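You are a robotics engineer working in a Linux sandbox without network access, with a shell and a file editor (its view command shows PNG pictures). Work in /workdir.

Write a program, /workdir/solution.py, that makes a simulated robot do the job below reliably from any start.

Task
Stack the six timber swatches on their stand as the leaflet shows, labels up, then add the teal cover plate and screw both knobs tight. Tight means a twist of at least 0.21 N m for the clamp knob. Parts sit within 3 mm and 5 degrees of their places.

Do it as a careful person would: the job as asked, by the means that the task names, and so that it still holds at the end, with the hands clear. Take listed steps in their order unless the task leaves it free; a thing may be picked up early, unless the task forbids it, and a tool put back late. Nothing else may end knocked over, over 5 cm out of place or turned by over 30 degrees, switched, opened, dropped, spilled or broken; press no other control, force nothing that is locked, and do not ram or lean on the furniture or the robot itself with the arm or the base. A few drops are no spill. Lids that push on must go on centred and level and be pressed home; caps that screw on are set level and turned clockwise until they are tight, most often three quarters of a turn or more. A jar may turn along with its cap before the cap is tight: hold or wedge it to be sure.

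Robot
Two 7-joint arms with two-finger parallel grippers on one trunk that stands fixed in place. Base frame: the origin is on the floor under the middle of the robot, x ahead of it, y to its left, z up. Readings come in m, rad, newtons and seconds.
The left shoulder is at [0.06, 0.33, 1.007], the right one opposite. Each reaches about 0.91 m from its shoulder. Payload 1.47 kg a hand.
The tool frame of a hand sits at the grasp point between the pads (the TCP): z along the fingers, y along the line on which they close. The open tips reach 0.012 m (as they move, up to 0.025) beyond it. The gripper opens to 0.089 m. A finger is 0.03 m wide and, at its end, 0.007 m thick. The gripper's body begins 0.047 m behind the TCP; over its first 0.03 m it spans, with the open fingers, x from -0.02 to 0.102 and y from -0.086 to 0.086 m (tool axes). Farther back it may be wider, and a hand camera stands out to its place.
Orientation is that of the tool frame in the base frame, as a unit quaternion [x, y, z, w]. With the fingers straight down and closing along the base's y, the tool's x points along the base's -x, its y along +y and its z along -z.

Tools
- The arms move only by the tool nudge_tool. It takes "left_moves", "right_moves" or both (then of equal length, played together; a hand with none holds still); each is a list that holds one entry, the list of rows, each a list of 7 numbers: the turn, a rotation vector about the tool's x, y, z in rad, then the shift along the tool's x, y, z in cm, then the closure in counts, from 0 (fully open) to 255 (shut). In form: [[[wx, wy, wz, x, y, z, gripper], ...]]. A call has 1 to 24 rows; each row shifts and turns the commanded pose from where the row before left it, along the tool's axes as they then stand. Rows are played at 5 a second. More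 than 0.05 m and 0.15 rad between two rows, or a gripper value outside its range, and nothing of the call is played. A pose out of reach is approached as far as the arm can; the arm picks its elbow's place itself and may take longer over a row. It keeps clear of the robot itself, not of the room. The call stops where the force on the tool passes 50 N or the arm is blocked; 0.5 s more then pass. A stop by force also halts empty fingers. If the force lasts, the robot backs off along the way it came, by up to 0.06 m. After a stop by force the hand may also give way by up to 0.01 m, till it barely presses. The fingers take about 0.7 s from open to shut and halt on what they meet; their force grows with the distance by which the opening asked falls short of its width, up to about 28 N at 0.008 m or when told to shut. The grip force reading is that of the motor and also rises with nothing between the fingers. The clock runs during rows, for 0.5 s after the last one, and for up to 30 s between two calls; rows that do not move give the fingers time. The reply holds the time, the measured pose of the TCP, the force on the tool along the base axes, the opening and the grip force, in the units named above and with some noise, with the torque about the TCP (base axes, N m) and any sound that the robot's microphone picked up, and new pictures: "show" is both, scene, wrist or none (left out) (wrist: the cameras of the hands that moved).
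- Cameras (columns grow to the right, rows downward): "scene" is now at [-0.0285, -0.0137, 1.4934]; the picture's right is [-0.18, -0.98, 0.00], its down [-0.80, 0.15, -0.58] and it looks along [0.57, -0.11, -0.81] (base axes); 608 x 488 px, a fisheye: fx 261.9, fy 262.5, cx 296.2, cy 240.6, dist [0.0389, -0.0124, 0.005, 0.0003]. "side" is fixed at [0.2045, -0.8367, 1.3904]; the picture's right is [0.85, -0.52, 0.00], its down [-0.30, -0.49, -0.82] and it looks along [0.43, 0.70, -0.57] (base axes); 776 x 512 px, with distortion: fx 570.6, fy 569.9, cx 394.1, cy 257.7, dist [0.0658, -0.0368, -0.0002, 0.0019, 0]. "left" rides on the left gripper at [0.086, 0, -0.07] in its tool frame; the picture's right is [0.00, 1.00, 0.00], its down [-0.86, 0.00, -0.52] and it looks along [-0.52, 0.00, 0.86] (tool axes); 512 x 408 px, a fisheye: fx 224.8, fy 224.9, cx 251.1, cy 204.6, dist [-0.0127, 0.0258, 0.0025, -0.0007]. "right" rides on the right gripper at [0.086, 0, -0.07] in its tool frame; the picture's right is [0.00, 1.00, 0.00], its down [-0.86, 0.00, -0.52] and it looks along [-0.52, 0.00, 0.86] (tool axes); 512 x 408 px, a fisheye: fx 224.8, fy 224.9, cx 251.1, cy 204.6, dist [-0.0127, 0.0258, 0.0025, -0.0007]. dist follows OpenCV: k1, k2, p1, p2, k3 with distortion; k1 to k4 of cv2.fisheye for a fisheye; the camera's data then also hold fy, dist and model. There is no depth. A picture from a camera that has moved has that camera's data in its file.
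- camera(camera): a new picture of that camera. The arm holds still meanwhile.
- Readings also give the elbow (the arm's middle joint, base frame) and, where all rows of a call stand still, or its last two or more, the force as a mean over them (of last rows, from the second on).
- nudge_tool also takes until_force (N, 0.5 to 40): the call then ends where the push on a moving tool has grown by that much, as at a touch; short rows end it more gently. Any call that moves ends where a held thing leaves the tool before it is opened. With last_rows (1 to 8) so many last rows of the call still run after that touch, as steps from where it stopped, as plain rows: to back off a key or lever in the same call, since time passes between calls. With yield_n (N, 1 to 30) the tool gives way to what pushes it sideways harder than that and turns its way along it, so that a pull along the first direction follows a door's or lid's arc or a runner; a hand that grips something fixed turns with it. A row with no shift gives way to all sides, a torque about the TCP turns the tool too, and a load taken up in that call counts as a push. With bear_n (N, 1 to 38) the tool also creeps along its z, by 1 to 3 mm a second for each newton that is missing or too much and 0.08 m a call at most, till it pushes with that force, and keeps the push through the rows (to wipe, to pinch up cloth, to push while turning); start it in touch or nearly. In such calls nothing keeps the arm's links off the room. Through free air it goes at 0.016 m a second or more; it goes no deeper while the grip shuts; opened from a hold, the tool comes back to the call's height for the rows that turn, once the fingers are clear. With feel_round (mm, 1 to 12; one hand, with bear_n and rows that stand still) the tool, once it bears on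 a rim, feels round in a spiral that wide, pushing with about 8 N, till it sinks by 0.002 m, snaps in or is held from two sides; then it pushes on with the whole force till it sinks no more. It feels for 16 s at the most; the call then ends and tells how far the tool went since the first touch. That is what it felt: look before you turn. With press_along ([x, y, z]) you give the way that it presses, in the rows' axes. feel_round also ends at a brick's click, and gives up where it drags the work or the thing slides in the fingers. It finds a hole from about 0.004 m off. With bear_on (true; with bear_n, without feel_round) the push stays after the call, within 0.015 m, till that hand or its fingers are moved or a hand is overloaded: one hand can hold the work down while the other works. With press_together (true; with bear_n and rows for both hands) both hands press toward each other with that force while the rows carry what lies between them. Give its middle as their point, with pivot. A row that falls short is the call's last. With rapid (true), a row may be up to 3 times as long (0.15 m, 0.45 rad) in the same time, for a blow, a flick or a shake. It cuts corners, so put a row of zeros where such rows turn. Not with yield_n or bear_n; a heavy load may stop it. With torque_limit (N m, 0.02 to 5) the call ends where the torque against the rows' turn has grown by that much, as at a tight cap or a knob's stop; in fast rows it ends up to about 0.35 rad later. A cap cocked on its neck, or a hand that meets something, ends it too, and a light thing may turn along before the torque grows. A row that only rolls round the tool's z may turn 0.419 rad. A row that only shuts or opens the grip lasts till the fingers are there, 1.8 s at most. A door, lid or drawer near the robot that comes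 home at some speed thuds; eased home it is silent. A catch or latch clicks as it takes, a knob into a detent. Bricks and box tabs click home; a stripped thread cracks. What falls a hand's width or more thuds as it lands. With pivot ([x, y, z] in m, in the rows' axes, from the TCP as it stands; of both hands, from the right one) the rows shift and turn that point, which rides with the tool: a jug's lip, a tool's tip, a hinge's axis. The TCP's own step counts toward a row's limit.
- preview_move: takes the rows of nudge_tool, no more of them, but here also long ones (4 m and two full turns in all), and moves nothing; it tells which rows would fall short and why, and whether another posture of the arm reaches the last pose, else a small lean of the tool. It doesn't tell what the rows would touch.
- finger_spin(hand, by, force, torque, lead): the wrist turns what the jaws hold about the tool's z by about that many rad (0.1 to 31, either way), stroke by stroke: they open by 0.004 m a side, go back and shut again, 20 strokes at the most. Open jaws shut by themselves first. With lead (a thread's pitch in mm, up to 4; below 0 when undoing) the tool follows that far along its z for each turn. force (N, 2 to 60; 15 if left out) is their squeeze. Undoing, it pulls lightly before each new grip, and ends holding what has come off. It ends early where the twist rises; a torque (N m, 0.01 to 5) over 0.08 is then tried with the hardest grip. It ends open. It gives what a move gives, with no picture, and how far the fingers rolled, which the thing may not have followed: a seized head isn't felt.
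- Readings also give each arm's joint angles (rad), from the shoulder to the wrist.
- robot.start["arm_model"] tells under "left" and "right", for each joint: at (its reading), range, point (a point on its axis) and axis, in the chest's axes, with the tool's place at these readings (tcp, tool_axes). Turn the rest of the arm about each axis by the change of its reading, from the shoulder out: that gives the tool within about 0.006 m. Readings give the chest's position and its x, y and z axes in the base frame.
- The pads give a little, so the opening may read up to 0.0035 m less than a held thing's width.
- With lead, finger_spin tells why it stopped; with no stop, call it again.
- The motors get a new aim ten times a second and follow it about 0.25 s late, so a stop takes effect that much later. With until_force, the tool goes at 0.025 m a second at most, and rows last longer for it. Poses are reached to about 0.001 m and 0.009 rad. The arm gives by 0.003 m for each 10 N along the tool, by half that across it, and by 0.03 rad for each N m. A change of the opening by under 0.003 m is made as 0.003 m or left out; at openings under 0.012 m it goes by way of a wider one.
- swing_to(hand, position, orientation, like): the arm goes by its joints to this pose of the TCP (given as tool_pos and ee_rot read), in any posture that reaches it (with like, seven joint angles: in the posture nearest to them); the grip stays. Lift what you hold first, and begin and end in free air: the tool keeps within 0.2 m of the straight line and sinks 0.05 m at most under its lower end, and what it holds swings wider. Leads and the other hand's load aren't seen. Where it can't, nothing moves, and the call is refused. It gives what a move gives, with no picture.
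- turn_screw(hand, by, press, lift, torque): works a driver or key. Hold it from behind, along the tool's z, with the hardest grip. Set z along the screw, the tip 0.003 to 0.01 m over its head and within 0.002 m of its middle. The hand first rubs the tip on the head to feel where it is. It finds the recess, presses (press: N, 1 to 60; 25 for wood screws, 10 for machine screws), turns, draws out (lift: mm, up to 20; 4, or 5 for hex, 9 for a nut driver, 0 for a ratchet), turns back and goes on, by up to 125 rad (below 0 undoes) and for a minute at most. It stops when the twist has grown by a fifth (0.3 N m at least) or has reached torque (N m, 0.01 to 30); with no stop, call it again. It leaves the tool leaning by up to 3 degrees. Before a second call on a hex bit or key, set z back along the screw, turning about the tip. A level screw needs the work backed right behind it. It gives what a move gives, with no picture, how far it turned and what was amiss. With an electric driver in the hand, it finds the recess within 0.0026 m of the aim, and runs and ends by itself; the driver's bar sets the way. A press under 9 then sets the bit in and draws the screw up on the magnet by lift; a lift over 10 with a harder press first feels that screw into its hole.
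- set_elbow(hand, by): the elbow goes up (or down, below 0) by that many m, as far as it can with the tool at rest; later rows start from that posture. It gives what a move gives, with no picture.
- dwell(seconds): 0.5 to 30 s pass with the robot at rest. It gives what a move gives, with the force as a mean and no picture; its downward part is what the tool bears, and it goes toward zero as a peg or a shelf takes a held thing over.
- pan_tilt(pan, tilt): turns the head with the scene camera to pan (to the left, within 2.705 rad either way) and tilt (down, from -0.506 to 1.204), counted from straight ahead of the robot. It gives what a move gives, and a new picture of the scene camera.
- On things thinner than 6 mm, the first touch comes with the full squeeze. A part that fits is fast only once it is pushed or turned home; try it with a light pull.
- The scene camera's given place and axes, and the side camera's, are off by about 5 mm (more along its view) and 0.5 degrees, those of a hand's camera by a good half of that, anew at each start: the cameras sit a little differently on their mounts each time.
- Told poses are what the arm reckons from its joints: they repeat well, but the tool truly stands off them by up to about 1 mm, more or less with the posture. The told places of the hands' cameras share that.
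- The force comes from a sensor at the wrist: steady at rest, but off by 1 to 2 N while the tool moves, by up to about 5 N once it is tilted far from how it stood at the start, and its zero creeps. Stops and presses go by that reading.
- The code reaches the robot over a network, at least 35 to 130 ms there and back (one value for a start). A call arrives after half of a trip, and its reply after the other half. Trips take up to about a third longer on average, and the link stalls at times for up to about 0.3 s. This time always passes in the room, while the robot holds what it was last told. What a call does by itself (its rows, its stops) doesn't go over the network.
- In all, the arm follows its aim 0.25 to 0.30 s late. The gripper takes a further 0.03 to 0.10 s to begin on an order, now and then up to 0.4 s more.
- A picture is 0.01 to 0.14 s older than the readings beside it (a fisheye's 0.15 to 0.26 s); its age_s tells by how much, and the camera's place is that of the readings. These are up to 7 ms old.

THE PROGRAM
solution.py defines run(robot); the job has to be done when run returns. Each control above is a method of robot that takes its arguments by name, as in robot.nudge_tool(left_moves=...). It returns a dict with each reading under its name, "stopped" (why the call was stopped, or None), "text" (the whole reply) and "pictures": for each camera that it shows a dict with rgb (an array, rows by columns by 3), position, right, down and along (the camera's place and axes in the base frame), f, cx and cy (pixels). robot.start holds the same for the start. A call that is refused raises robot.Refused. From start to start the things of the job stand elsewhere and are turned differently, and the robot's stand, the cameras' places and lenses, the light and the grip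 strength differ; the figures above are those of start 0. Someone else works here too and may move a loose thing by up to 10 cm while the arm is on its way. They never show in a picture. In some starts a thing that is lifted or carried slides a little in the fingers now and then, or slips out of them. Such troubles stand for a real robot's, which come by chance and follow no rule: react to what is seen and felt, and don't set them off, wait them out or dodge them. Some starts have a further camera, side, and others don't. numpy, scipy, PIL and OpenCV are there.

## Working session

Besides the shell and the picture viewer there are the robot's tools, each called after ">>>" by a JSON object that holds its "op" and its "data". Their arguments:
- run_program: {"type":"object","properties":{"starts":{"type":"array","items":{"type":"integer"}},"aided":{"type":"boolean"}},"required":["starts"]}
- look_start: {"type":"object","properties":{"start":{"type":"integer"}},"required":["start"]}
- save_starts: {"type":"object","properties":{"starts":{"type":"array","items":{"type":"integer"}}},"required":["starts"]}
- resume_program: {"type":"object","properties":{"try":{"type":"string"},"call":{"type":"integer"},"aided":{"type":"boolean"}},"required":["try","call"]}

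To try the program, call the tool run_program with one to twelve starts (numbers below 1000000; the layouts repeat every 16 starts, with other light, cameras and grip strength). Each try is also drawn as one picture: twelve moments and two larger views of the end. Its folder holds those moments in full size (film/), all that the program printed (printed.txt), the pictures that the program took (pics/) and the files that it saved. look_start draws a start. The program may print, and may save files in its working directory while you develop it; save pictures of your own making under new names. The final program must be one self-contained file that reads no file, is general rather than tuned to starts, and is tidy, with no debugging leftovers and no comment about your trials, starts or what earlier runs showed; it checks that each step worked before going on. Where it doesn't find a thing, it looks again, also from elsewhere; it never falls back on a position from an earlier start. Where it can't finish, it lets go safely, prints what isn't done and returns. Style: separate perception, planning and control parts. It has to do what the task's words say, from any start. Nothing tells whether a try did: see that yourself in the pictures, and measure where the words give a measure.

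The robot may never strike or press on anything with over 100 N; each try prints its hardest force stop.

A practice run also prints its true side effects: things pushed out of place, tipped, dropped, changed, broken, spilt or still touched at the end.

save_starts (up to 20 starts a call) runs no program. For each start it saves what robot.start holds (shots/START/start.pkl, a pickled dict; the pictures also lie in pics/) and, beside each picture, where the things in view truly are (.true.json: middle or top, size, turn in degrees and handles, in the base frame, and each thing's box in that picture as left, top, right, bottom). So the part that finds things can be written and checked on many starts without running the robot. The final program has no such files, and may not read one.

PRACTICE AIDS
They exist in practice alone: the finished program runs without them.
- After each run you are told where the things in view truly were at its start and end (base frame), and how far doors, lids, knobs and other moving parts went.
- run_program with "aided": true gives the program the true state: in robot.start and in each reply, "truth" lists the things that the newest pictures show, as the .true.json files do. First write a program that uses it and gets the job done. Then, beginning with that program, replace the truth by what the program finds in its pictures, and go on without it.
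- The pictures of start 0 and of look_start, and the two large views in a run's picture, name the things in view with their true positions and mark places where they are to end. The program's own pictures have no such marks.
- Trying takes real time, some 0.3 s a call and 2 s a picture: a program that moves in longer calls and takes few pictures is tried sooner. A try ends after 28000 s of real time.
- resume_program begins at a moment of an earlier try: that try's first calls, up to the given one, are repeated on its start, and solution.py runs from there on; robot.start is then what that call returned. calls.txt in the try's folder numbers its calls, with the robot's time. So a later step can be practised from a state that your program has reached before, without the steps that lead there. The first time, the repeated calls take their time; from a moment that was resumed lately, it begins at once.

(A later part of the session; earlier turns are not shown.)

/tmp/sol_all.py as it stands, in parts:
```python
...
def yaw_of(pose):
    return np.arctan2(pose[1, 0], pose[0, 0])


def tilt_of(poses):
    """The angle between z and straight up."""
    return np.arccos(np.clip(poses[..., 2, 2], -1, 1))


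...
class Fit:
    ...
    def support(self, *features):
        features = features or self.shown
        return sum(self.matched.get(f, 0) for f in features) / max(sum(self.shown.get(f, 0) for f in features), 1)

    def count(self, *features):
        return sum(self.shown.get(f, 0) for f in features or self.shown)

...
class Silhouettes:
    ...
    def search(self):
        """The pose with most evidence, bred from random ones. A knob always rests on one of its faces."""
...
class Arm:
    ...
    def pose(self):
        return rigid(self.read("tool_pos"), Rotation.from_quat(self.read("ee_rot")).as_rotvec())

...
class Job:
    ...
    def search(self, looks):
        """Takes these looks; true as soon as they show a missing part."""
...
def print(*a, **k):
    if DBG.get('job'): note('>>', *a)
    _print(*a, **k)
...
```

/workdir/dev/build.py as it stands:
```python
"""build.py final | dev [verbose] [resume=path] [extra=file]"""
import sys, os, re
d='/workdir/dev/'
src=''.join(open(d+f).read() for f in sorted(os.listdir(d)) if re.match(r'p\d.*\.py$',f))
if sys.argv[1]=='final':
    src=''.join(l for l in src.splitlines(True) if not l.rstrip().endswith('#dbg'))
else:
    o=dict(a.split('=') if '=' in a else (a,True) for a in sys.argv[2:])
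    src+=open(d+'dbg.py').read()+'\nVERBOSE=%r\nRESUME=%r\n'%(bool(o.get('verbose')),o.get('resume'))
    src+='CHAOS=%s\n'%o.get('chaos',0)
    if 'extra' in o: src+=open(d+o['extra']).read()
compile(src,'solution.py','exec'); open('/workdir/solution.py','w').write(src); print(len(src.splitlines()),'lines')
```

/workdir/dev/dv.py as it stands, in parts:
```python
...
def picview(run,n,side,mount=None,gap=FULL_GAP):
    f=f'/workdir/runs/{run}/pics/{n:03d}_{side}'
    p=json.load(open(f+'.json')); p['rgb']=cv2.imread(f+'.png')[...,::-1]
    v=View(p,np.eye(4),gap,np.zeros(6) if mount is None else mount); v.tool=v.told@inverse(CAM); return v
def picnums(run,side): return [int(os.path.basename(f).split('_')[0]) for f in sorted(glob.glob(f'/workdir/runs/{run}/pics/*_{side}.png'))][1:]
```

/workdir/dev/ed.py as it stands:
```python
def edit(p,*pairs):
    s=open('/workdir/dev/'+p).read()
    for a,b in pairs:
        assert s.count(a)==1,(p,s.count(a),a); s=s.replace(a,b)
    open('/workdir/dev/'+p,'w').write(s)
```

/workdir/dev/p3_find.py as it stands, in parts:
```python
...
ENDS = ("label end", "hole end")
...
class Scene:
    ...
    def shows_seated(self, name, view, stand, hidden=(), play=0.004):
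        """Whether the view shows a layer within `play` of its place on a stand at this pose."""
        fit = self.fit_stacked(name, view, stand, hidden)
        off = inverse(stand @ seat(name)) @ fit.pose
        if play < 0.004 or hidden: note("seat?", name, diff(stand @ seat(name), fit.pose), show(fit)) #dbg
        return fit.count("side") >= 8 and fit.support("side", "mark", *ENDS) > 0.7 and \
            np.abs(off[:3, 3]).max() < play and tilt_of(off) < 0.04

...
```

View /tmp/a.png

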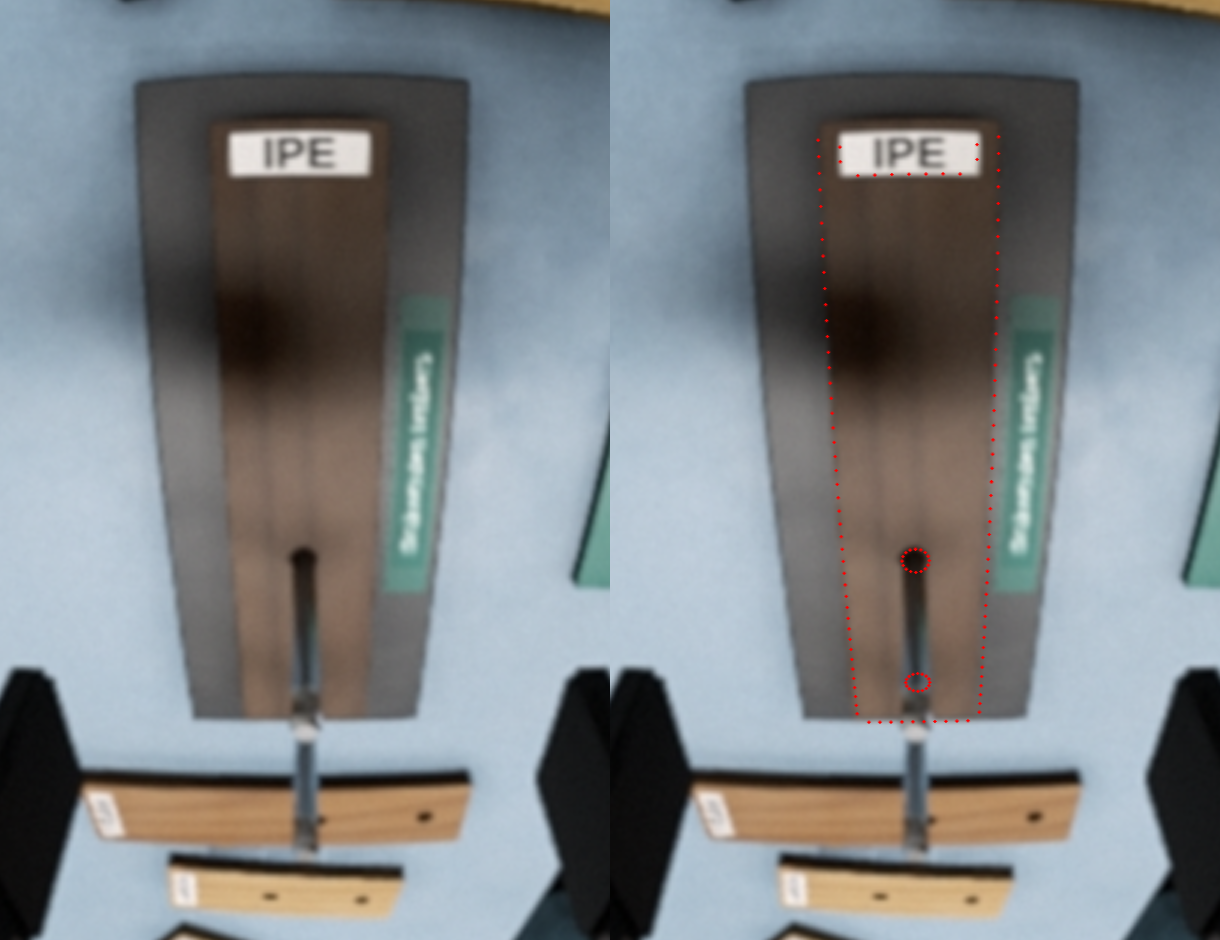

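```bash
cd /workdir/dev; grep "seat?" ../runs/0[123]*/log.txt | python -c "
import sys,re,collections
R=[]
for l in sys.stdin:
    f={k:(int(c),float(s)) for k,c,s in re.findall(r'(\w+):(\d+)/([\d.]+)',l)}
    k=[x for x in f if x!='hole']
    if not k: continue
    R.append((sum(f[x][0]*f[x][1] for x in k)/sum(f[x][0] for x in k),l.strip()[8:]))
for s,l in sorted(R):
    if .3<s<.86: print('%.2f'%s,l.replace('/log.txt',''))
"; echo; grep "on studs?" ../runs/0[123]*/log.txt | python -c "
import sys,re
R=[]
for l in sys.stdin:
    f={k:(int(c),float(s)) for k,c,s in re.findall(r'(\w+):(\d+)/([\d.]+)',l)}
    if f: R.append((sum(c*s for c,s in f.values())/sum(c for c,s in f.values()),l.strip()[8:]))
for s,l in sorted(R):
    if s>.42: print('%.2f'%s,l.replace('/log.txt',''))
"
```

```text
0.30 021_start203:[187 334] seat? teak d(0.2 0.4 -7.3|0 -1 27) hole:32/0.66 holeE:10/0.97 mark:11/0.19 side:40/0.17
0.31 021_start205:[326 711] seat? cedar d(0.0 0.2 4.1|-0 -0 22) labelE:10/0.17 mark:8/0.12 side:42/0.38
0.35 021_start202:[265 517] seat? teak d(0.4 -1.8 -0.4|-0 -1 -22) hole:32/0.38 holeE:10/0.03 mark:11/0.91 side:40/0.27
0.35 021_start205:[275 547] seat? cedar d(-0.6 0.6 0.4|0 1 8) hole:32/0.55 holeE:10/0.10 mark:11/0.08 side:36/0.50
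0.38 021_start205:[339 755] seat? cedar d(0.5 0.8 1.4|0 0 7) hole:32/0.60 holeE:10/0.01 mark:11/0.27 side:36/0.52
0.40 021_start205:[332 731] seat? cedar d(-0.0 -0.3 0.1|0 0 -0) hole:32/0.46 holeE:10/0.01 mark:9/0.12 side:70/0.49
0.40 021_start203:[187 334] seat? teak d(-0.0 -0.6 -7.8|-1 1 -6) hole:32/0.34 holeE:10/0.90 mark:11/0.00 side:55/0.39
0.44 021_start205:[289 590] seat? cedar d(-0.7 -1.6 -5.8|0 1 -24) hole:32/0.84 holeE:10/0.20 mark:11/0.02 side:86/0.52
0.46 021_start205:[281 567] seat? cedar d(0.1 -0.3 -9.8|-0 -0 2) hole:23/0.43 holeE:10/1.00 side:14/0.08
0.47 021_start205:[308 653] seat? cedar d(0.8 0.7 -2.6|0 -0 -18) hole:16/0.44 holeE:10/0.81 side:12/0.19
0.48 021_start205:[332 731] seat? cedar d(-0.3 -0.1 0.2|0 -0 0) hole:32/0.56 holeE:10/0.75 mark:11/0.08 side:72/0.51
0.50 024_start207:[283 685] seat? cedar d(2.3 -3.4 1.6|-0 3 9) hole:32/0.34 holeE:10/0.90 mark:11/0.82 side:72/0.40
0.50 021_start205:[275 547] seat? cedar d(0.3 -1.1 6.7|-0 -1 -8) hole:32/0.28 holeE:10/0.10 mark:11/0.18 side:72/0.61
0.51 021_start205:[332 731] seat? cedar d(-0.2 -0.6 1.4|-0 0 -5) hole:27/0.41 holeE:8/1.00 mark:9/0.08
0.52 021_start202:[393 739] seat? cedar d(-0.1 -1.7 -5.3|0 0 1) hole:32/0.25 mark:7/0.14 side:97/0.55
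0.53 021_start202:[377 704] seat? cedar d(0.7 -0.7 5.2|-0 -1 -0) hole:32/0.36 holeE:10/0.01 mark:11/0.00 side:72/0.68
0.53 021_start205:[302 633] seat? cedar d(-0.0 -0.2 0.4|0 0 3) hole:16/0.88 mark:11/0.11 side:51/0.62
0.54 021_start202:[377 704] seat? cedar d(-0.0 1.5 -4.0|0 0 -24) hole:32/0.38 holeE:10/0.90 mark:11/0.17 side:36/0.56
0.55 021_start205:[320 692] seat? cedar d(-0.4 -0.3 -8.0|-0 -0 -1) hole:16/0.65 holeE:10/0.96 side:10/0.15
0.56 021_start205:[314 671] seat? cedar d(0.7 1.5 -1.9|0 -0 -3) hole:32/0.26 holeE:10/0.96 mark:11/0.23 side:72/0.55
0.56 021_start205:[302 633] seat? cedar d(0.1 0.5 9.3|0 -0 2) hole:32/0.53 holeE:10/0.16 mark:11/0.05 side:36/0.83
0.56 021_start205:[320 692] seat? cedar d(0.9 1.9 0.2|0 1 -2) hole:32/0.43 holeE:10/0.09 mark:11/0.35 side:72/0.66
0.57 021_start205:[226 402] seat? teak d(-0.3 -0.6 -10.0|-1 1 -4) hole:21/0.52 holeE:2/0.00 mark:11/0.14 side:70/0.65
0.57 021_start205:[314 671] seat? cedar d(0.3 0.9 -2.5|0 -0 -1) hole:32/0.51 mark:11/0.27 side:72/0.62
0.58 021_start205:[363 829] seat? cedar d(0.1 2.2 -3.1|0 -0 0) hole:32/0.45 holeE:10/0.05 mark:11/0.51 side:72/0.67
0.59 021_start205:[353 801] seat? cedar d(0.1 0.1 -0.1|-0 0 -1) hole:16/0.77 holeE:10/0.09 side:12/1.00
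0.60 021_start205:[281 567] seat? cedar d(1.1 2.2 0.2|0 1 -3) hole:32/0.33 mark:11/0.25 side:72/0.65
0.60 021_start205:[346 779] seat? cedar d(0.4 2.5 -4.3|0 -0 -1) hole:32/0.32 holeE:10/0.07 mark:11/0.30 side:72/0.72
0.61 021_start205:[275 547] seat? cedar d(-1.7 -0.7 3.7|0 1 -3) hole:32/0.38 holeE:10/1.00 mark:11/0.22 side:72/0.61
0.61 021_start205:[302 633] seat? cedar d(0.2 0.3 8.9|0 -0 5) hole:32/0.50 holeE:6/0.00 mark:11/0.05 side:25/1.00
0.61 021_start205:[296 613] seat? cedar d(0.5 1.6 -0.4|0 -0 -1) hole:32/0.50 holeE:10/0.04 mark:11/0.42 side:72/0.72
0.62 021_start203:[187 334] seat? teak d(0.8 -0.8 -10.0|0 -0 -6) hole:32/0.73 holeE:10/0.55 mark:11/0.00 side:40/0.81
0.64 021_start205:[346 779] seat? cedar d(-0.4 -0.7 -4.1|0 -0 -2) hole:16/0.53 side:18/0.64
0.66 021_start205:[308 653] seat? cedar d(0.4 1.0 -5.2|0 -1 1) hole:32/0.49 mark:11/0.30 side:72/0.71
0.67 021_start202:[445 839] seat? cedar d(-2.1 -1.3 3.4|-0 1 1) hole:16/0.12 holeE:10/1.00 side:40/0.59
0.67 021_start205:[289 590] seat? cedar d(1.0 -0.6 -3.9|-0 0 3) hole:32/0.58 holeE:10/0.10 mark:11/0.10 side:72/0.84
0.69 021_start204:[273 490] seat? cedar d(-0.2 0.3 -10.7|-0 -1 -2) hole:32/0.80 holeE:10/0.80 mark:6/0.00 side:13/0.92
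0.69 021_start202:[241 465] seat? teak d(-0.2 -2.8 0.5|-0 -1 -1) hole:32/0.25 holeE:10/0.00 mark:11/0.73 side:80/0.77
0.70 032_start410:[112 221] seat? ipe d(0.1 -0.1 0.7|-0 0 12) hole:32/0.43 holeE:10/0.80 mark:11/1.00 side:88/0.65
0.70 021_start202:[265 517] seat? teak d(0.0 -2.9 0.8|-0 -1 -3) hole:32/0.36 holeE:10/0.00 mark:11/0.64 side:80/0.80
0.70 021_start202:[445 839] seat? cedar d(-0.6 -1.4 8.1|1 2 5) hole:32/0.41 mark:11/0.73 side:72/0.70
0.72 021_start205:[339 755] seat? cedar d(-0.2 1.7 2.7|-0 -1 3) hole:16/0.45 holeE:9/0.11 mark:9/0.89 side:47/0.80
0.72 025_start200:[147 312] seat? teak d(0.1 0.3 -0.1|0 -1 -1) hole:32/0.44 holeE:10/1.00 mark:11/0.73 side:80/0.68
0.72 021_start205:[339 755] seat? cedar d(0.3 -1.5 -7.4|-0 0 -21) hole:32/0.36 side:42/0.72
0.72 021_start202:[445 839] seat? cedar d(-0.5 -1.2 -7.1|3 1 -11) hole:24/0.38 mark:5/0.00 side:55/0.79
0.73 021_start202:[217 417] seat? ipe d(-0.5 -0.8 -0.1|0 0 -2) hole:32/0.47 holeE:10/0.82 mark:11/1.00 side:88/0.68
0.74 025_start200:[87 197] seat? ipe d(-1.1 -0.7 0.4|-0 -3 -4) hole:32/0.72 holeE:10/0.80 mark:11/1.00 side:88/0.70
0.74 032_start405:[119 234] seat? ipe d(-0.1 -0.4 0.2|-0 1 1) hole:32/0.59 holeE:10/0.80 mark:11/1.00 side:88/0.70
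0.74 021_start205:[289 590] seat? cedar d(-1.2 -0.3 12.1|-0 1 -1) hole:32/0.53 holeE:10/1.00 mark:11/0.03 side:36/0.89
0.75 029_start1016:[82 160] seat? ipe d(-0.1 -1.3 0.5|-0 0 -0) hole:32/0.54 holeE:10/0.79 mark:11/1.00 side:88/0.72
0.76 021_start204:[319 573] seat? cedar d(-1.0 1.2 -12.3|-3 2 -2) hole:32/0.59 holeE:10/0.00 mark:11/0.00 side:69/0.99
0.76 021_start200:[249 475] seat? ipe d(-0.5 -0.3 0.4|-0 -1 9) hole:32/0.55 holeE:10/0.70 mark:11/0.91 side:88/0.75
0.76 021_start205:[210 375] seat? teak d(-1.0 -2.1 -1.1|-0 -0 4) hole:32/0.30 holeE:2/0.00 mark:11/0.19 side:80/0.86
0.76 023_start216:[94 178] seat? ipe d(-0.9 0.2 0.1|0 -2 8) hole:32/0.51 holeE:10/0.80 mark:11/1.00 side:88/0.73
0.78 028_start309:[128 242] seat? ipe d(0.2 0.1 0.5|0 -0 7) hole:32/0.44 holeE:10/1.00 mark:11/1.00 side:88/0.73
0.78 030_start309:[143 277] seat? ipe d(-0.4 -0.5 0.4|-0 -1 8) hole:32/0.55 holeE:10/1.00 mark:11/1.00 side:88/0.73
0.79 030_start1013:[118 219] seat? ipe d(-0.3 -0.0 0.4|-0 -1 4) hole:32/0.55 holeE:10/0.80 mark:11/1.00 side:88/0.76
0.79 021_start204:[207 367] seat? cedar d(-0.7 1.1 -11.7|-2 2 -0) hole:32/0.80 holeE:10/0.80 mark:11/0.03 side:48/0.96
0.80 022_start206:[106 188] seat? ipe d(0.6 -0.5 0.7|0 -0 10) hole:32/0.44 holeE:10/0.90 mark:11/0.91 side:88/0.78
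0.80 028_start312:[81 165] seat? ipe d(-0.4 0.2 0.2|-0 -1 6) hole:32/0.36 holeE:10/0.81 mark:11/1.00 side:88/0.78
0.81 029_start309:[140 267] seat? ipe d(0.3 -0.7 0.1|-0 3 -2) hole:32/0.53 holeE:10/0.90 mark:11/1.00 side:88/0.77
0.81 025_start207:[116 225] seat? ipe d(0.4 -1.2 0.6|-0 -0 4) hole:32/0.64 holeE:10/0.80 mark:11/1.00 side:88/0.79
0.81 028_start319:[120 218] seat? ipe d(-0.3 -0.7 0.4|-0 -1 8) hole:32/0.45 holeE:10/1.00 mark:11/1.00 side:88/0.77
0.82 029_start1011:[110 223] seat? ipe d(0.1 0.7 1.2|-0 -0 10) hole:32/0.52 holeE:10/0.90 mark:11/1.00 side:88/0.79
0.83 029_start1013:[129 254] seat? ipe d(0.0 0.3 1.0|0 -0 8) hole:32/0.47 holeE:10/0.90 mark:11/1.00 side:88/0.80
0.83 021_start203:[138 252] seat? ipe d(-0.5 -0.3 0.5|-0 -1 8) hole:32/0.69 holeE:10/1.00 mark:11/0.91 side:88/0.80
0.83 021_start205:[363 829] seat? cedar d(-0.4 -0.4 -1.1|0 -0 4) hole:12/0.44 side:10/0.83
0.83 029_start1018:[112 220] seat? ipe d(0.5 0.6 0.9|-0 1 15) hole:32/0.56 holeE:10/1.00 mark:11/1.00 side:88/0.79
0.83 021_start204:[251 445] seat? cedar d(-0.7 1.3 -11.9|-2 0 -0) hole:16/0.69 mark:11/0.00 side:62/0.98
0.84 028_start1000:[83 159] seat? ipe d(-0.4 -0.2 0.3|-0 -1 8) hole:32/0.71 holeE:10/0.80 mark:11/1.00 side:88/0.82
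0.84 028_start313:[81 153] seat? ipe d(0.5 0.4 0.8|-0 -1 11) hole:32/0.66 holeE:10/0.80 mark:11/1.00 side:88/0.82
0.84 023_start217:[86 161] seat? ipe d(0.4 0.6 1.3|-0 0 13) hole:32/0.56 holeE:10/0.70 mark:11/0.91 side:88/0.85
0.84 025_start203:[120 246] seat? ipe d(-0.1 -0.8 0.3|-0 0 3) hole:32/0.62 holeE:10/1.00 mark:11/0.82 side:88/0.83
0.85 029_start1011:[147 288] seat? ipe d(0.1 1.7 -0.6|-2 1 7) hole:18/0.83 holeE:1/1.00 mark:11/1.00 side:74/0.82
0.85 021_start204:[114 216] seat? ipe d(0.3 1.6 -0.2|0 2 9) hole:32/0.72 holeE:10/0.70 mark:11/1.00 side:44/0.84
0.85 024_start207:[133 268] seat? ipe d(0.4 -1.3 0.9|0 -1 3) hole:32/0.62 holeE:10/0.82 mark:11/1.00 side:88/0.83
0.85 023_start207:[112 197] seat? ipe d(-0.1 0.0 0.4|-0 -1 8) hole:32/0.59 holeE:10/0.83 mark:11/0.82 side:88/0.86
0.85 023_start211:[112 193] seat? ipe d(-0.5 -0.7 0.1|-0 -1 4) hole:32/0.46 holeE:10/0.90 mark:11/1.00 side:88/0.83
0.85 028_start314:[96 186] seat? ipe d(0.6 0.2 0.6|-0 1 2) hole:32/0.47 holeE:10/1.00 mark:11/1.00 side:88/0.82
0.86 030_start1006:[78 166] seat? ipe d(0.2 0.5 0.5|-0 -2 6) hole:32/0.59 holeE:10/0.86 mark:11/1.00 side:88/0.84

0.42 018_start203:[628 1298] on studs? ipe d(-0.5 -0.5 20.5|111 -21 -13) hole:89/0.47 holeE:27/0.19 mark:21/0.29 side:167/0.45
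0.42 021_start205:[302 633] on studs? cedar d(-2.5 1.7 6.6|19 17 8) hole:80/0.59 holeE:15/0.07 mark:33/0.12 side:126/0.44
0.43 018_start203:[582 1205] on studs? ipe d(-0.4 -0.7 20.7|115 -22 -15) hole:83/0.41 holeE:27/0.22 mark:20/0.26 side:156/0.49
0.43 018_start203:[300 564] on studs? ipe d(0.9 -1.8 75.2|122 188 -29) hole:96/0.36 holeE:19/0.00 mark:33/0.46 side:295/0.47
0.43 021_start203:[409 675] on studs? oak d(-0.5 0.1 50.5|-12 45 19) holeE:9/0.44 side:5/0.40
0.43 018_start202:[810 1388] on studs? cedar d(-1.9 -1.9 -7.0|-23 -146 -23) hole:48/0.75 mark:33/0.49 side:182/0.34
0.43 018_start202:[721 1231] on studs? cedar d(-6.1 -0.9 44.9|-99 34 38) holeE:20/0.51 side:43/0.40
0.44 021_start205:[308 653] on studs? cedar d(-1.4 0.7 47.7|-96 53 12) hole:64/0.54 holeE:50/0.31 mark:6/0.50 side:156/0.43
0.44 018_start202:[603 1043] on studs? cedar d(-9.6 -6.9 3.8|3 -75 23) hole:64/0.32 holeE:40/0.75 mark:7/0.71 side:156/0.39
0.44 021_start205:[281 567] on studs? cedar d(-0.5 0.3 13.8|9 45 -0) hole:80/0.56 holeE:50/0.09 mark:17/0.59 side:96/0.49
0.44 018_start202:[644 1109] on studs? cedar d(1.3 -2.2 -7.3|18 -80 -37) hole:96/0.43 holeE:18/0.33 mark:19/0.42 side:187/0.46
0.44 018_start203:[368 702] on studs? ipe d(-0.5 -0.8 20.2|134 -31 -19) hole:89/0.46 holeE:27/0.22 mark:21/0.24 side:151/0.50
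0.45 021_start202:[129 248] on studs? ipe d(-0.5 0.6 -13.6|-21 167 8) hole:74/0.63 holeE:14/0.65 side:51/0.13
0.45 021_start204:[251 445] on studs? cedar d(-0.2 0.5 -9.6|33 -164 -54) hole:24/0.79 mark:29/0.08 side:102/0.48
0.45 021_start205:[332 731] on studs? cedar d(-0.4 -0.6 1.2|-20 -5 -4) hole:91/0.45 holeE:28/0.55 mark:28/0.17 side:151/0.49
0.46 021_start205:[289 590] on studs? cedar d(-0.4 -2.5 13.6|102 19 6) hole:96/0.44 holeE:40/0.39 mark:33/0.19 side:162/0.54
0.46 018_start203:[650 1341] on studs? ipe d(-0.5 -0.7 20.8|125 -24 -15) hole:89/0.41 holeE:27/0.19 mark:20/0.25 side:129/0.58
0.46 024_start207:[302 741] on studs? cedar d(-1.6 -2.3 -1.6|37 -21 -12) hole:96/0.39 holeE:30/0.34 mark:33/0.73 side:144/0.47
0.46 018_start202:[772 1318] on studs? cedar d(0.8 0.3 19.2|-77 14 -11) hole:32/0.41 holeE:41/0.14 mark:7/0.29 side:280/0.52
0.47 024_start207:[355 904] on studs? cedar d(-1.8 -0.8 7.1|-72 -59 -33) hole:64/0.47 holeE:12/0.83 mark:11/0.91 side:158/0.41
0.47 021_start205:[275 547] on studs? cedar d(-0.3 -0.8 9.4|-77 5 -7) hole:96/0.44 holeE:30/0.29 mark:33/0.17 side:180/0.58
0.48 018_start202:[705 1203] on studs? cedar d(-1.4 -2.0 -7.8|23 -156 -16) hole:48/0.73 mark:20/0.70 side:101/0.31
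0.48 021_start205:[314 671] on studs? cedar d(-0.3 1.1 -0.1|73 -278 23) hole:48/0.49 mark:33/0.29 side:135/0.52
0.48 018_start202:[754 1281] on studs? cedar d(-1.7 -1.9 -6.5|54 -97 -17) hole:48/0.33 mark:16/0.81 side:98/0.50
0.48 018_start200:[175 344] on studs? teak d(-2.6 -1.5 5.9|-308 -138 -40) hole:64/0.48 holeE:6/0.08 mark:11/0.48 side:80/0.52
0.49 018_start203:[400 779] on studs? ipe d(-0.6 -0.7 20.3|130 -31 -19) hole:84/0.48 holeE:27/0.26 mark:20/0.20 side:131/0.58
0.49 018_start202:[796 1362] on studs? cedar d(-1.5 -2.4 -7.7|-40 -234 -40) hole:21/0.71 mark:33/0.73 side:87/0.34
0.49 021_start204:[273 490] on studs? cedar d(-0.4 0.4 -9.8|19 -167 -56) hole:30/0.76 mark:28/0.07 side:102/0.53
0.49 021_start202:[445 839] on studs? cedar d(-1.0 -1.6 -6.5|96 -201 -40) hole:26/0.81 mark:17/0.71 side:65/0.31
0.50 018_start202:[627 1081] on studs? cedar d(-0.7 -1.7 -7.8|15 -173 -10) hole:32/0.75 mark:16/0.81 side:78/0.33
0.51 021_start202:[241 465] on studs? teak d(3.9 0.6 -4.9|6 -178 8) hole:32/0.50 mark:22/0.47 side:81/0.52
0.51 018_start202:[301 564] on studs? teak d(-2.9 -2.9 -5.0|15 -136 -8) hole:16/0.62 mark:18/0.83 side:35/0.30
0.52 021_start205:[353 801] on studs? cedar d(-7.8 3.0 -0.1|-170 -18 18) hole:16/0.50 holeE:20/0.24 side:12/1.00
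0.52 021_start203:[187 334] on studs? teak d(1.3 2.1 -9.4|-81 19 43) hole:6/0.33 holeE:30/0.51 side:10/0.68
0.53 021_start205:[346 779] on studs? cedar d(-1.0 -1.0 -7.8|-5 -218 17) hole:18/0.43 mark:14/0.64 side:58/0.53
0.53 018_start203:[536 1094] on studs? ipe d(-0.5 -0.5 20.0|142 -27 -16) hole:89/0.48 holeE:27/0.22 mark:20/0.20 side:105/0.71
0.55 021_start205:[339 755] on studs? cedar d(-6.1 1.9 2.8|-183 -129 2) hole:80/0.40 holeE:11/0.37 mark:19/0.58 side:107/0.67
0.56 024_start207:[289 700] on studs? cedar d(-0.2 0.7 24.1|84 38 22) hole:96/0.24 holeE:30/0.38 mark:33/0.50 side:231/0.72
0.56 018_start202:[559 975] on studs? cedar d(7.4 5.3 61.8|-19 24 -56) holeE:8/0.51 side:25/0.58
0.59 018_start202:[267 482] on studs? teak d(-4.4 -1.6 -5.0|89 -111 36) hole:32/0.81 holeE:20/0.95 mark:22/0.60 side:89/0.43
0.61 021_start205:[320 692] on studs? cedar d(5.9 1.4 -6.9|8 -75 4) hole:32/0.55 mark:18/0.52 side:64/0.67
0.62 021_start202:[393 739] on studs? cedar d(-0.2 -3.9 -0.3|-10 -12 -3) mark:18/0.04 side:27/1.00
0.62 021_start205:[326 711] on studs? cedar d(0.7 -1.1 15.6|-146 -42 4) labelE:9/0.15 mark:4/0.61 side:27/0.78
0.63 021_start202:[377 704] on studs? cedar d(0.5 -0.1 -9.8|73 -7 -3) hole:96/0.56 holeE:30/0.63 side:126/0.68
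0.64 022_start206:[151 263] on studs? teak d(1.1 -0.8 -6.7|21 48 14) mark:21/0.12 side:30/1.00
0.65 018_start202:[728 1245] on studs? cedar d(1.4 -4.5 -6.1|10 -96 -78) hole:64/0.64 holeE:28/0.50 mark:6/0.50 side:153/0.68
0.65 018_start202:[477 842] on studs? cedar d(-0.2 -0.9 -9.7|33 -176 7) hole:30/0.87 mark:22/0.71 side:48/0.48
0.65 029_start1011:[26 71] on studs? ipe d(-0.2 2.5 23.3|76 4 6) hole:88/0.66 holeE:30/0.14 labelE:10/0.09 mark:33/0.22 side:124/0.93
0.68 018_start200:[102 212] on studs? ipe d(0.5 0.1 -0.4|-24 1 -1) hole:80/0.66 holeE:20/0.40 mark:33/1.00 side:208/0.66
0.68 018_start202:[242 429] on studs? teak d(0.2 -0.5 -16.6|29 103 -1) hole:48/0.65 holeE:30/0.66 side:39/0.74
0.69 018_start200:[96 192] on studs? ipe d(0.9 0.7 0.5|-7 19 -6) hole:96/0.61 holeE:30/0.50 mark:33/1.00 side:220/0.71
0.71 024_start207:[369 950] on studs? cedar d(-17.6 5.1 25.4|-22 -4 24) hole:16/0.59 holeE:20/0.62 side:13/1.00
0.72 018_start202:[111 218] on studs? ipe d(0.6 -0.8 0.6|44 17 -2) hole:96/0.62 holeE:30/0.53 mark:33/0.88 side:180/0.78
0.73 032_start410:[118 235] on studs? ipe d(1.1 0.6 0.7|-24 17 3) hole:96/0.74 holeE:30/0.50 mark:33/1.00 side:220/0.71
0.73 021_start205:[296 613] on studs? cedar d(8.9 1.1 -7.7|7 -103 5) hole:32/0.65 mark:11/0.82 side:52/0.76
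0.75 021_start202:[265 517] on studs? teak d(18.1 -3.9 -8.0|-28 20 29) mark:8/0.88 side:12/0.67
0.75 023_start210:[199 350] on studs? teak d(0.9 0.9 65.4|-68 159 5) hole:96/0.75 holeE:29/1.00 mark:33/0.94 side:197/0.69
0.83 018_start200:[109 233] on studs? ipe d(-1.3 0.1 0.2|-35 -1 -1) hole:96/0.88 holeE:30/0.97 mark:33/1.00 side:132/0.71
0.85 018_start202:[117 236] on studs? ipe d(0.4 -0.9 -0.7|6 -7 3) hole:96/0.76 holeE:10/0.80 mark:29/1.00 side:176/0.88
0.87 024_start207:[318 785] on studs? cedar d(-0.2 -4.7 0.4|-52 -6 33) hole:64/0.75 holeE:19/0.53 labelE:2/0.00 mark:33/0.97 side:91/1.00
0.87 018_start202:[384 694] on studs? teak d(0.1 -0.9 0.0|26 -0 -7) hole:96/0.73 holeE:30/0.87 mark:33/1.00 side:200/0.92
0.87 024_start207:[342 862] on studs? cedar d(-0.6 -1.8 -7.6|-38 39 62) mark:11/0.82 side:13/0.92
0.88 023_start210:[208 376] on studs? teak d(1.0 0.8 65.6|-65 157 5) hole:96/0.80 holeE:29/0.93 mark:33/0.97 side:195/0.90
1.00 018_start202:[683 1170] on studs? cedar d(0.7 0.0 61.8|-114 15 41) holeE:6/1.00
```

```bash
cd /workdir/dev; for key in "\] confirm" "\] staging" "\] knob " "\] unconfirmed"; do echo "== $key"; grep "$key" ../runs/02[5-9]*/log.txt ../runs/03*/log.txt | python -c "
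import sys,re
R=[]
for l in sys.stdin:
    f={k:(int(c),float(s)) for k,c,s in re.findall(r'(\w+):(\d+)/([\d.]+)',l)}
    if f: R.append((sum(c*s for c,s in f.values())/sum(c for c,s in f.values()),l.strip()[8:]))
R.sort(); print(len(R))
for s,l in (R[:10] if 'unconf' not in R[0][1] else R[:14]): print('%.2f'%s,l.replace('/log.txt','')[:170])
"; done; echo == still; grep "\] still" ../runs/02[5-9]*/log.txt ../runs/03*/log.txt | awk '{m=($(NF-1)<$NF||$0~/knob/)?$(NF-1):$NF; if(m<0.7&&m>0.3) print m,$0}' | sort -n | cut -c1-150; echo == held; grep "\] held" ../runs/02[5-9]*/log.txt ../runs/03*/log.txt | python -c "
import sys,re
R=[]
for l in sys.stdin:
    a,b=map(float,re.search(r'\) ([\d.]+) ([\d.]+)',l).groups()); R.append((a if 'knob' in l else min(a,b),l.strip()[8:]))
R.sort(); print(len(R))
for s,l in R[:14]: print('%.2f'%s,l.replace('/log.txt','')[:170])"
```

```text
== \] confirm
829
0.72 025_start200:[336 682] confirm cover d(0.2 0.3 0.8|0 0 -2) hole:32/1.00 labelE:10/1.00 side:40/0.42 T(-0.4 -1.1 -0.4)
0.74 028_start312:[302 585] confirm cover d(-0.2 -0.3 0.2|-0 0 -5) hole:32/0.88 labelE:10/1.00 side:40/0.57 T(-0.3 -1.4 -0.2)
0.79 029_start1018:[85 172] confirm ipe d(2.7 1.4 -0.4|0 -0 10) hole:32/1.00 holeE:10/1.00 mark:11/1.00 side:88/0.67 T(1.6 0.2 -0.0)
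0.80 028_start1000:[292 496] confirm cover d(-0.8 0.3 0.6|-0 0 -4) hole:32/0.97 labelE:10/1.00 side:40/0.61 T(-0.1 -1.8 0.2)
0.81 030_start309:[353 634] confirm cover d(-0.5 0.4 1.1|0 0 1) hole:32/0.94 labelE:10/1.00 side:40/0.66 T(-0.4 -0.2 -0.0)
0.81 030_start309:[368 656] confirm cover d(-0.8 0.5 0.6|-0 0 -2) hole:32/1.00 labelE:10/1.00 side:40/0.62 T(-0.6 -0.1 0.4)
0.82 025_start203:[120 246] confirm stand d(0.0 -0.0 -0.0|0 0 0) holeE:8/1.00 labelE:20/1.00 mark:28/0.18 side:100/1.00 stud:52/0.71 T(0.3 -0.6 0.3)
0.82 029_start1015:[77 158] confirm ipe d(0.1 0.2 0.1|0 0 1) hole:32/0.91 holeE:10/1.00 mark:11/1.00 side:88/0.75 T(0.2 0.5 0.0)
0.83 025_start200:[87 197] confirm stand d(0.0 -0.0 0.0|-0 0 -0) holeE:8/1.00 labelE:20/1.00 mark:28/0.35 side:100/1.00 stud:52/0.67 T(1.3 -1.3 0.3)
0.83 032_start410:[87 175] confirm ipe d(-0.2 -0.1 0.7|0 0 1) hole:32/0.94 holeE:10/1.00 mark:11/1.00 side:88/0.75 T(0.4 0.1 -0.1)
== \] staging
31
0.88 029_start1018:[98 192] staging d(0.4 -0.5 0.9|-0 -0 -2) holeE:6/1.00 labelE:17/0.94 mark:22/0.62 side:50/0.94 stud:35/0.90
0.88 028_start309:[116 221] staging d(-0.3 0.0 -0.3|0 0 -0) holeE:4/1.00 labelE:17/1.00 mark:21/0.65 side:50/0.92 stud:28/0.89
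0.89 028_start319:[107 196] staging d(0.5 -0.6 0.3|0 -0 -1) holeE:5/1.00 labelE:17/1.00 mark:23/0.67 side:50/0.94 stud:35/0.91
0.90 025_start203:[100 193] staging d(0.5 -0.8 0.4|-0 0 -0) holeE:4/1.00 labelE:17/1.00 mark:23/0.58 side:50/0.96 stud:28/0.96
0.90 032_start410:[98 190] staging d(0.0 -0.5 0.2|0 0 -0) holeE:7/1.00 labelE:17/1.00 mark:24/0.68 side:50/0.93 stud:36/0.93
0.90 029_start1014:[78 155] staging d(0.2 -0.4 0.0|-0 -0 -2) holeE:5/1.00 labelE:16/0.62 side:50/0.97 stud:28/0.93
0.91 028_start312:[70 143] staging d(-0.6 -0.1 0.4|0 0 -0) holeE:5/1.00 labelE:17/1.00 mark:22/0.72 side:50/0.94 stud:28/0.93
0.91 028_start316:[96 180] staging d(0.1 -0.4 0.4|-0 0 -1) holeE:4/1.00 labelE:16/0.69 side:50/0.96 stud:28/0.93
0.92 030_start13:[78 150] staging d(0.3 -0.3 0.1|0 0 -1) holeE:5/1.00 labelE:16/0.81 side:50/0.96 stud:37/0.89
0.92 028_start315:[78 157] staging d(0.2 0.3 0.3|0 -0 -0) holeE:5/1.00 labelE:16/1.00 mark:22/0.81 side:50/0.96 stud:28/0.86
== \] knob 
117
0.27 028_start309:[406 720] knob first knob d(-0.5 -0.6 7.2|0 0 526) hole:16/0.29 side:30/0.26
0.43 028_start315:[368 790] knob first knob d(-0.3 -2.0 0.9|-0 -0 -115) hole:16/0.56 side:33/0.37
0.45 028_start309:[432 925] knob first knob d(0.5 -1.7 1.8|-0 -0 -326) hole:16/0.44 side:28/0.46
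0.62 030_start309:[455 961] knob first knob d(-0.1 -0.6 0.9|0 -1 -208) hole:16/0.86 side:30/0.49
0.66 028_start309:[434 927] knob first knob d(-0.9 -2.3 -0.2|-0 -0 373) hole:16/0.81 side:24/0.56
0.66 030_start1013:[380 681] knob first knob d(-0.9 -0.5 7.6|-0 0 28) hole:16/0.58 side:33/0.70
0.67 029_start1013:[572 1303] knob second knob d(0.0 -0.8 0.8|0 -0 -487) hole:16/0.88 side:30/0.56
0.68 028_start309:[520 1241] knob second knob d(0.2 -2.1 1.6|0 -0 -369) hole:16/0.88 side:30/0.57
0.68 028_start1000:[493 1141] knob second knob d(0.0 -0.8 1.0|0 -0 -172) hole:16/0.88 side:33/0.58
0.68 029_start1013:[446 759] knob first knob d(-0.9 -0.2 7.5|-0 -0 23) hole:16/0.77 side:33/0.64
== \] unconfirmed
25
0.16 029_start1012:[85 166] unconfirmed stand holeE:20/0.25 labelE:20/0.26 mark:28/0.13 side:100/0.10 stud:28/0.29
0.21 030_start309:[106 216] unconfirmed stand holeE:20/0.41 labelE:20/0.34 mark:28/0.26 side:100/0.18 stud:28/0.01
0.22 025_start203:[72 151] unconfirmed stand holeE:20/0.50 labelE:20/0.40 mark:28/0.32 side:100/0.15 stud:28/0.01
0.22 029_start309:[99 201] unconfirmed stand holeE:20/0.59 labelE:20/0.75 mark:28/0.39 side:100/0.05 stud:28/0.00
0.27 025_start207:[67 129] unconfirmed stand holeE:20/0.72 labelE:20/0.83 mark:28/0.79 side:100/0.00 stud:28/0.00
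0.28 032_start406:[51 115] unconfirmed stand holeE:20/0.75 labelE:20/0.80 mark:28/0.79 side:100/0.02 stud:28/0.00
0.29 028_start309:[88 175] unconfirmed stand holeE:20/0.75 labelE:20/0.83 mark:28/0.82 side:100/0.02 stud:28/0.01
0.34 032_start405:[90 181] unconfirmed stand holeE:20/0.80 labelE:20/0.90 mark:28/0.48 side:100/0.04 stud:28/0.51
0.34 028_start319:[80 153] unconfirmed stand holeE:20/0.90 labelE:20/0.90 mark:28/0.54 side:100/0.01 stud:28/0.50
0.36 029_start1014:[51 113] unconfirmed stand holeE:20/0.85 labelE:20/0.90 mark:28/0.59 side:100/0.06 stud:28/0.50
0.37 029_start1013:[102 209] unconfirmed stand holeE:20/0.60 labelE:20/0.60 mark:28/0.29 side:100/0.25 stud:28/0.52
0.42 028_start316:[68 135] unconfirmed stand holeE:20/0.84 labelE:20/0.95 mark:28/0.65 side:100/0.15 stud:28/0.50
0.49 030_start13:[51 109] unconfirmed stand holeE:20/0.49 labelE:20/0.75 mark:28/0.23 side:100/0.37 stud:28/0.97
0.50 028_start317:[51 109] unconfirmed stand holeE:20/0.55 labelE:20/0.85 mark:28/0.29 side:100/0.36 stud:28/0.93
== still
== held
1194
0.31 029_start315:[423 868] held second knob d(7.7 7.7 0.3|-7 7 -0) 0.31 0.38 hole:16/0.38 side:25/0.26
0.48 025_start203:[174 336] held teak d(3.3 0.0 -3.8|-0 -2 0) 0.68 0.48 hole:27/0.56 labelE:10/0.40 mark:11/0.36 side:42/0.90
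0.50 028_start1008:[427 858] held second knob d(-0.4 0.4 0.8|-27 -27 -0) 0.50 0.55 hole:16/0.55 side:24/0.47
0.50 028_start314:[353 612] held first knob d(0.0 0.5 0.7|-19 0 -0) 0.50 0.75 hole:16/0.75 side:27/0.36
0.53 032_start410:[425 801] held first knob d(-1.4 -0.0 -1.3|-0 19 0) 0.53 0.11 hole:16/0.11 side:24/0.81
0.55 029_start1015:[438 898] held second knob d(0.0 -0.4 1.2|-28 0 0) 0.55 0.87 hole:16/0.87 side:27/0.36
0.57 028_start313:[323 558] held first knob d(1.4 -1.4 2.5|-32 -32 -0) 0.57 0.56 hole:16/0.56 side:27/0.57
0.58 029_start1013:[436 743] held first knob d(0.0 0.0 0.7|-0 -20 0) 0.58 0.36 hole:16/0.36 side:24/0.73
0.58 030_start309:[340 618] held pine d(-2.0 0.0 -1.2|0 -20 0) 0.67 0.58 hole:32/0.50 holeE:10/0.90 labelE:20/0.50 mark:11/0.64 side:22/1.00
0.58 032_start410:[522 1114] held second knob d(0.4 0.4 0.7|3 -3 0) 0.58 0.37 hole:16/0.37 side:27/0.70
0.60 029_start1011:[374 652] held first knob d(0.3 -0.0 0.3|-0 -1 -0) 0.60 0.42 hole:16/0.42 side:24/0.72
0.60 029_start309:[437 747] held first knob d(0.0 -0.0 0.3|0 0 -0) 0.60 0.31 hole:16/0.31 side:27/0.77
0.61 029_start1012:[46 109] held first knob d(0.3 -0.0 1.1|-0 -28 0) 0.61 0.63 hole:16/0.63 side:24/0.61
0.61 029_start315:[438 892] held second knob d(-1.2 -1.2 1.9|-6 6 -0) 0.61 0.67 hole:16/0.67 side:27/0.57
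```

```bash
cd /workdir/dev; python - <<'E'
from ed import edit
edit('p3_find.py',
('''        """Whether the view shows a layer within `play` of its place on a stand at this pose."""
''','''        """Whether the view shows a layer within `play` of its place on a stand at this pose.

        Dark wood hardly stands out from the plate, so faint sides will do where the label and the ends are clear.
        """
'''),
('''        return fit.count("side") >= 8 and fit.support("side", "mark", *ENDS) > 0.7 and \\
''','''        clear_ends = fit.count("mark", *ENDS) >= 10 and fit.support("mark", *ENDS) > 0.75
        return fit.count("side") >= 8 and fit.support("side", "mark", *ENDS) > (0.5 if clear_ends else 0.7) and \\
'''))
E
python build.py dev; grep -n -E "SHORT|UNTWIST|REFUSED" ../runs/032_start406/log.txt | cut -c1-200; python - <<'E'
import re
L=[l.split() for l in open('/workdir/runs/031_start406/calls.txt') if l[0].isdigit()]
print([ (l[0],l[1],l[3]) for l in L if l[3]=='swing_to'])
E
cat > t40.py <<'E'
from dv import *
run='031_start406'
for n in picnums(run,'right'):
    v=picview(run,n,'right'); print(n,v.tool[:3,3].round(3),'yaw %.0f lean %.0f'%(np.degrees(yaw_of(v.tool)),180-np.degrees(tilt_of(v.tool))))
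E
python t40.py | paste - - 
```

```text
2174 lines
60:[57 126] SHORT right joints allow a turn about the tool's z of: [3.665, -3.84] ['stopped', 'text', 'time', "right joints allow a turn about the tool's z of", 'chest position', 'chest axes', 'head p
[('1', '3.6', 'swing_to'), ('2', '7.4', 'swing_to')]
15 [ 0.559 -0.421  0.958] yaw 0 lean 25	17 [ 0.559 -0.131  0.958] yaw 0 lean 25
20 [ 0.661 -0.161  0.899] yaw 110 lean 0	22 [ 0.659 -0.16   0.898] yaw -0 lean 0
25 [ 0.66  -0.159  0.898] yaw -110 lean 1	30 [ 0.621 -0.016  0.844] yaw 98 lean 0
32 [ 0.621 -0.014  0.792] yaw 98 lean 1	38 [ 0.621 -0.014  0.765] yaw 98 lean 0
44 [ 0.557 -0.251  0.794] yaw 83 lean 0	54 [ 0.72  -0.08   0.892] yaw 9 lean 30
65 [ 0.643 -0.078  0.892] yaw 9 lean 30	68 [ 0.683 -0.082  0.893] yaw 19 lean 30
79 [ 0.648 -0.08   0.89 ] yaw 18 lean 30	81 [ 0.712 -0.094  0.891] yaw -66 lean 0
85 [ 0.717 -0.394  0.844] yaw 4 lean 1	87 [ 0.716 -0.394  0.792] yaw 4 lean 0
94 [ 0.717 -0.395  0.763] yaw 4 lean 1	100 [ 0.622 -0.139  0.882] yaw -66 lean 0
102 [ 0.713 -0.098  0.881] yaw -66 lean 0	109 [ 0.714 -0.098  0.778] yaw -66 lean 1
116 [ 0.711 -0.094  0.89 ] yaw -66 lean 0	146 [0.56  0.051 0.843] yaw 91 lean 0
148 [0.56  0.052 0.791] yaw 91 lean 0	155 [0.558 0.052 0.764] yaw 91 lean 1
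160 [ 0.62  -0.138  0.884] yaw -66 lean 0	163 [ 0.712 -0.098  0.881] yaw -66 lean 0
176 [ 0.712 -0.095  0.887] yaw -66 lean 1	180 [ 0.742 -0.522  0.843] yaw 12 lean 12
182 [ 0.742 -0.521  0.791] yaw 12 lean 12	187 [ 0.742 -0.52   0.765] yaw 12 lean 12
192 [ 0.702 -0.526  0.794] yaw 12 lean 11	200 [ 0.73  -0.521  0.843] yaw 12 lean 0
202 [ 0.731 -0.52   0.792] yaw 12 lean 0	207 [ 0.731 -0.52   0.763] yaw 12 lean 0
212 [ 0.622 -0.138  0.884] yaw -66 lean 0	215 [ 0.714 -0.097  0.881] yaw -66 lean 1
228 [ 0.713 -0.096  0.89 ] yaw -65 lean 0	259 [0.558 0.06  0.84 ] yaw 88 lean 0
261 [0.558 0.061 0.789] yaw 88 lean 0	267 [0.559 0.062 0.763] yaw 88 lean 1
272 [ 0.607 -0.105  0.883] yaw -66 lean 0	274 [ 0.698 -0.064  0.88 ] yaw -66 lean 0
286 [ 0.712 -0.095  0.89 ] yaw -66 lean 1	315 [0.607 0.101 0.845] yaw 12 lean 0
317 [0.607 0.102 0.793] yaw 12 lean 0	324 [0.608 0.102 0.764] yaw 12 lean 1
330 [ 0.602 -0.098  0.883] yaw -66 lean 1	332 [ 0.694 -0.058  0.882] yaw -66 lean 0
342 [ 0.712 -0.094  0.89 ] yaw -66 lean 0	345 [ 0.659 -0.303  0.842] yaw 9 lean 0
347 [ 0.66  -0.301  0.79 ] yaw 9 lean 0	353 [ 0.66  -0.302  0.763] yaw 9 lean 1
358 [ 0.599 -0.088  0.884] yaw -66 lean 0	360 [ 0.691 -0.048  0.885] yaw -66 lean 3
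373 [ 0.712 -0.095  0.891] yaw -66 lean 0	376 [ 0.558 -0.251  0.843] yaw 83 lean 0
378 [ 0.558 -0.25   0.792] yaw 83 lean 1	382 [ 0.559 -0.25   0.764] yaw 83 lean 0
387 [ 0.596 -0.079  0.885] yaw -66 lean 1	390 [ 0.687 -0.039  0.882] yaw -66 lean 0
399 [ 0.712 -0.094  0.891] yaw -66 lean 0	402 [ 0.65  -0.23   0.846] yaw 16 lean 0
404 [ 0.65  -0.229  0.794] yaw 16 lean 1	408 [ 0.65  -0.229  0.766] yaw 16 lean 0
414 [ 0.594 -0.048  0.885] yaw -66 lean 0	416 [ 0.675 -0.013  0.883] yaw -66 lean 1
424 [ 0.712 -0.094  0.891] yaw -66 lean 0	426 [ 0.675 -0.012  0.885] yaw -66 lean 1
458 [ 0.675 -0.012  0.884] yaw -66 lean 0	494 [ 0.603 -0.162  0.845] yaw -35 lean 0
497 [ 0.603 -0.16   0.793] yaw -35 lean 1	501 [ 0.603 -0.16   0.764] yaw -35 lean 1
506 [ 0.618 -0.101  0.884] yaw -66 lean 1	508 [ 0.699 -0.064  0.882] yaw -66 lean 0
518 [ 0.713 -0.094  0.891] yaw -66 lean 1	520 [ 0.699 -0.063  0.884] yaw -66 lean 0
557 [ 0.698 -0.063  0.884] yaw -66 lean 0	595 [ 0.683 -0.107  0.898] yaw 20 lean 1
597 [ 0.716 -0.126  0.898] yaw 94 lean 1	607 [ 0.716 -0.121  0.898] yaw 18 lean 0
609 [ 0.728 -0.149  0.898] yaw 92 lean 0	
```

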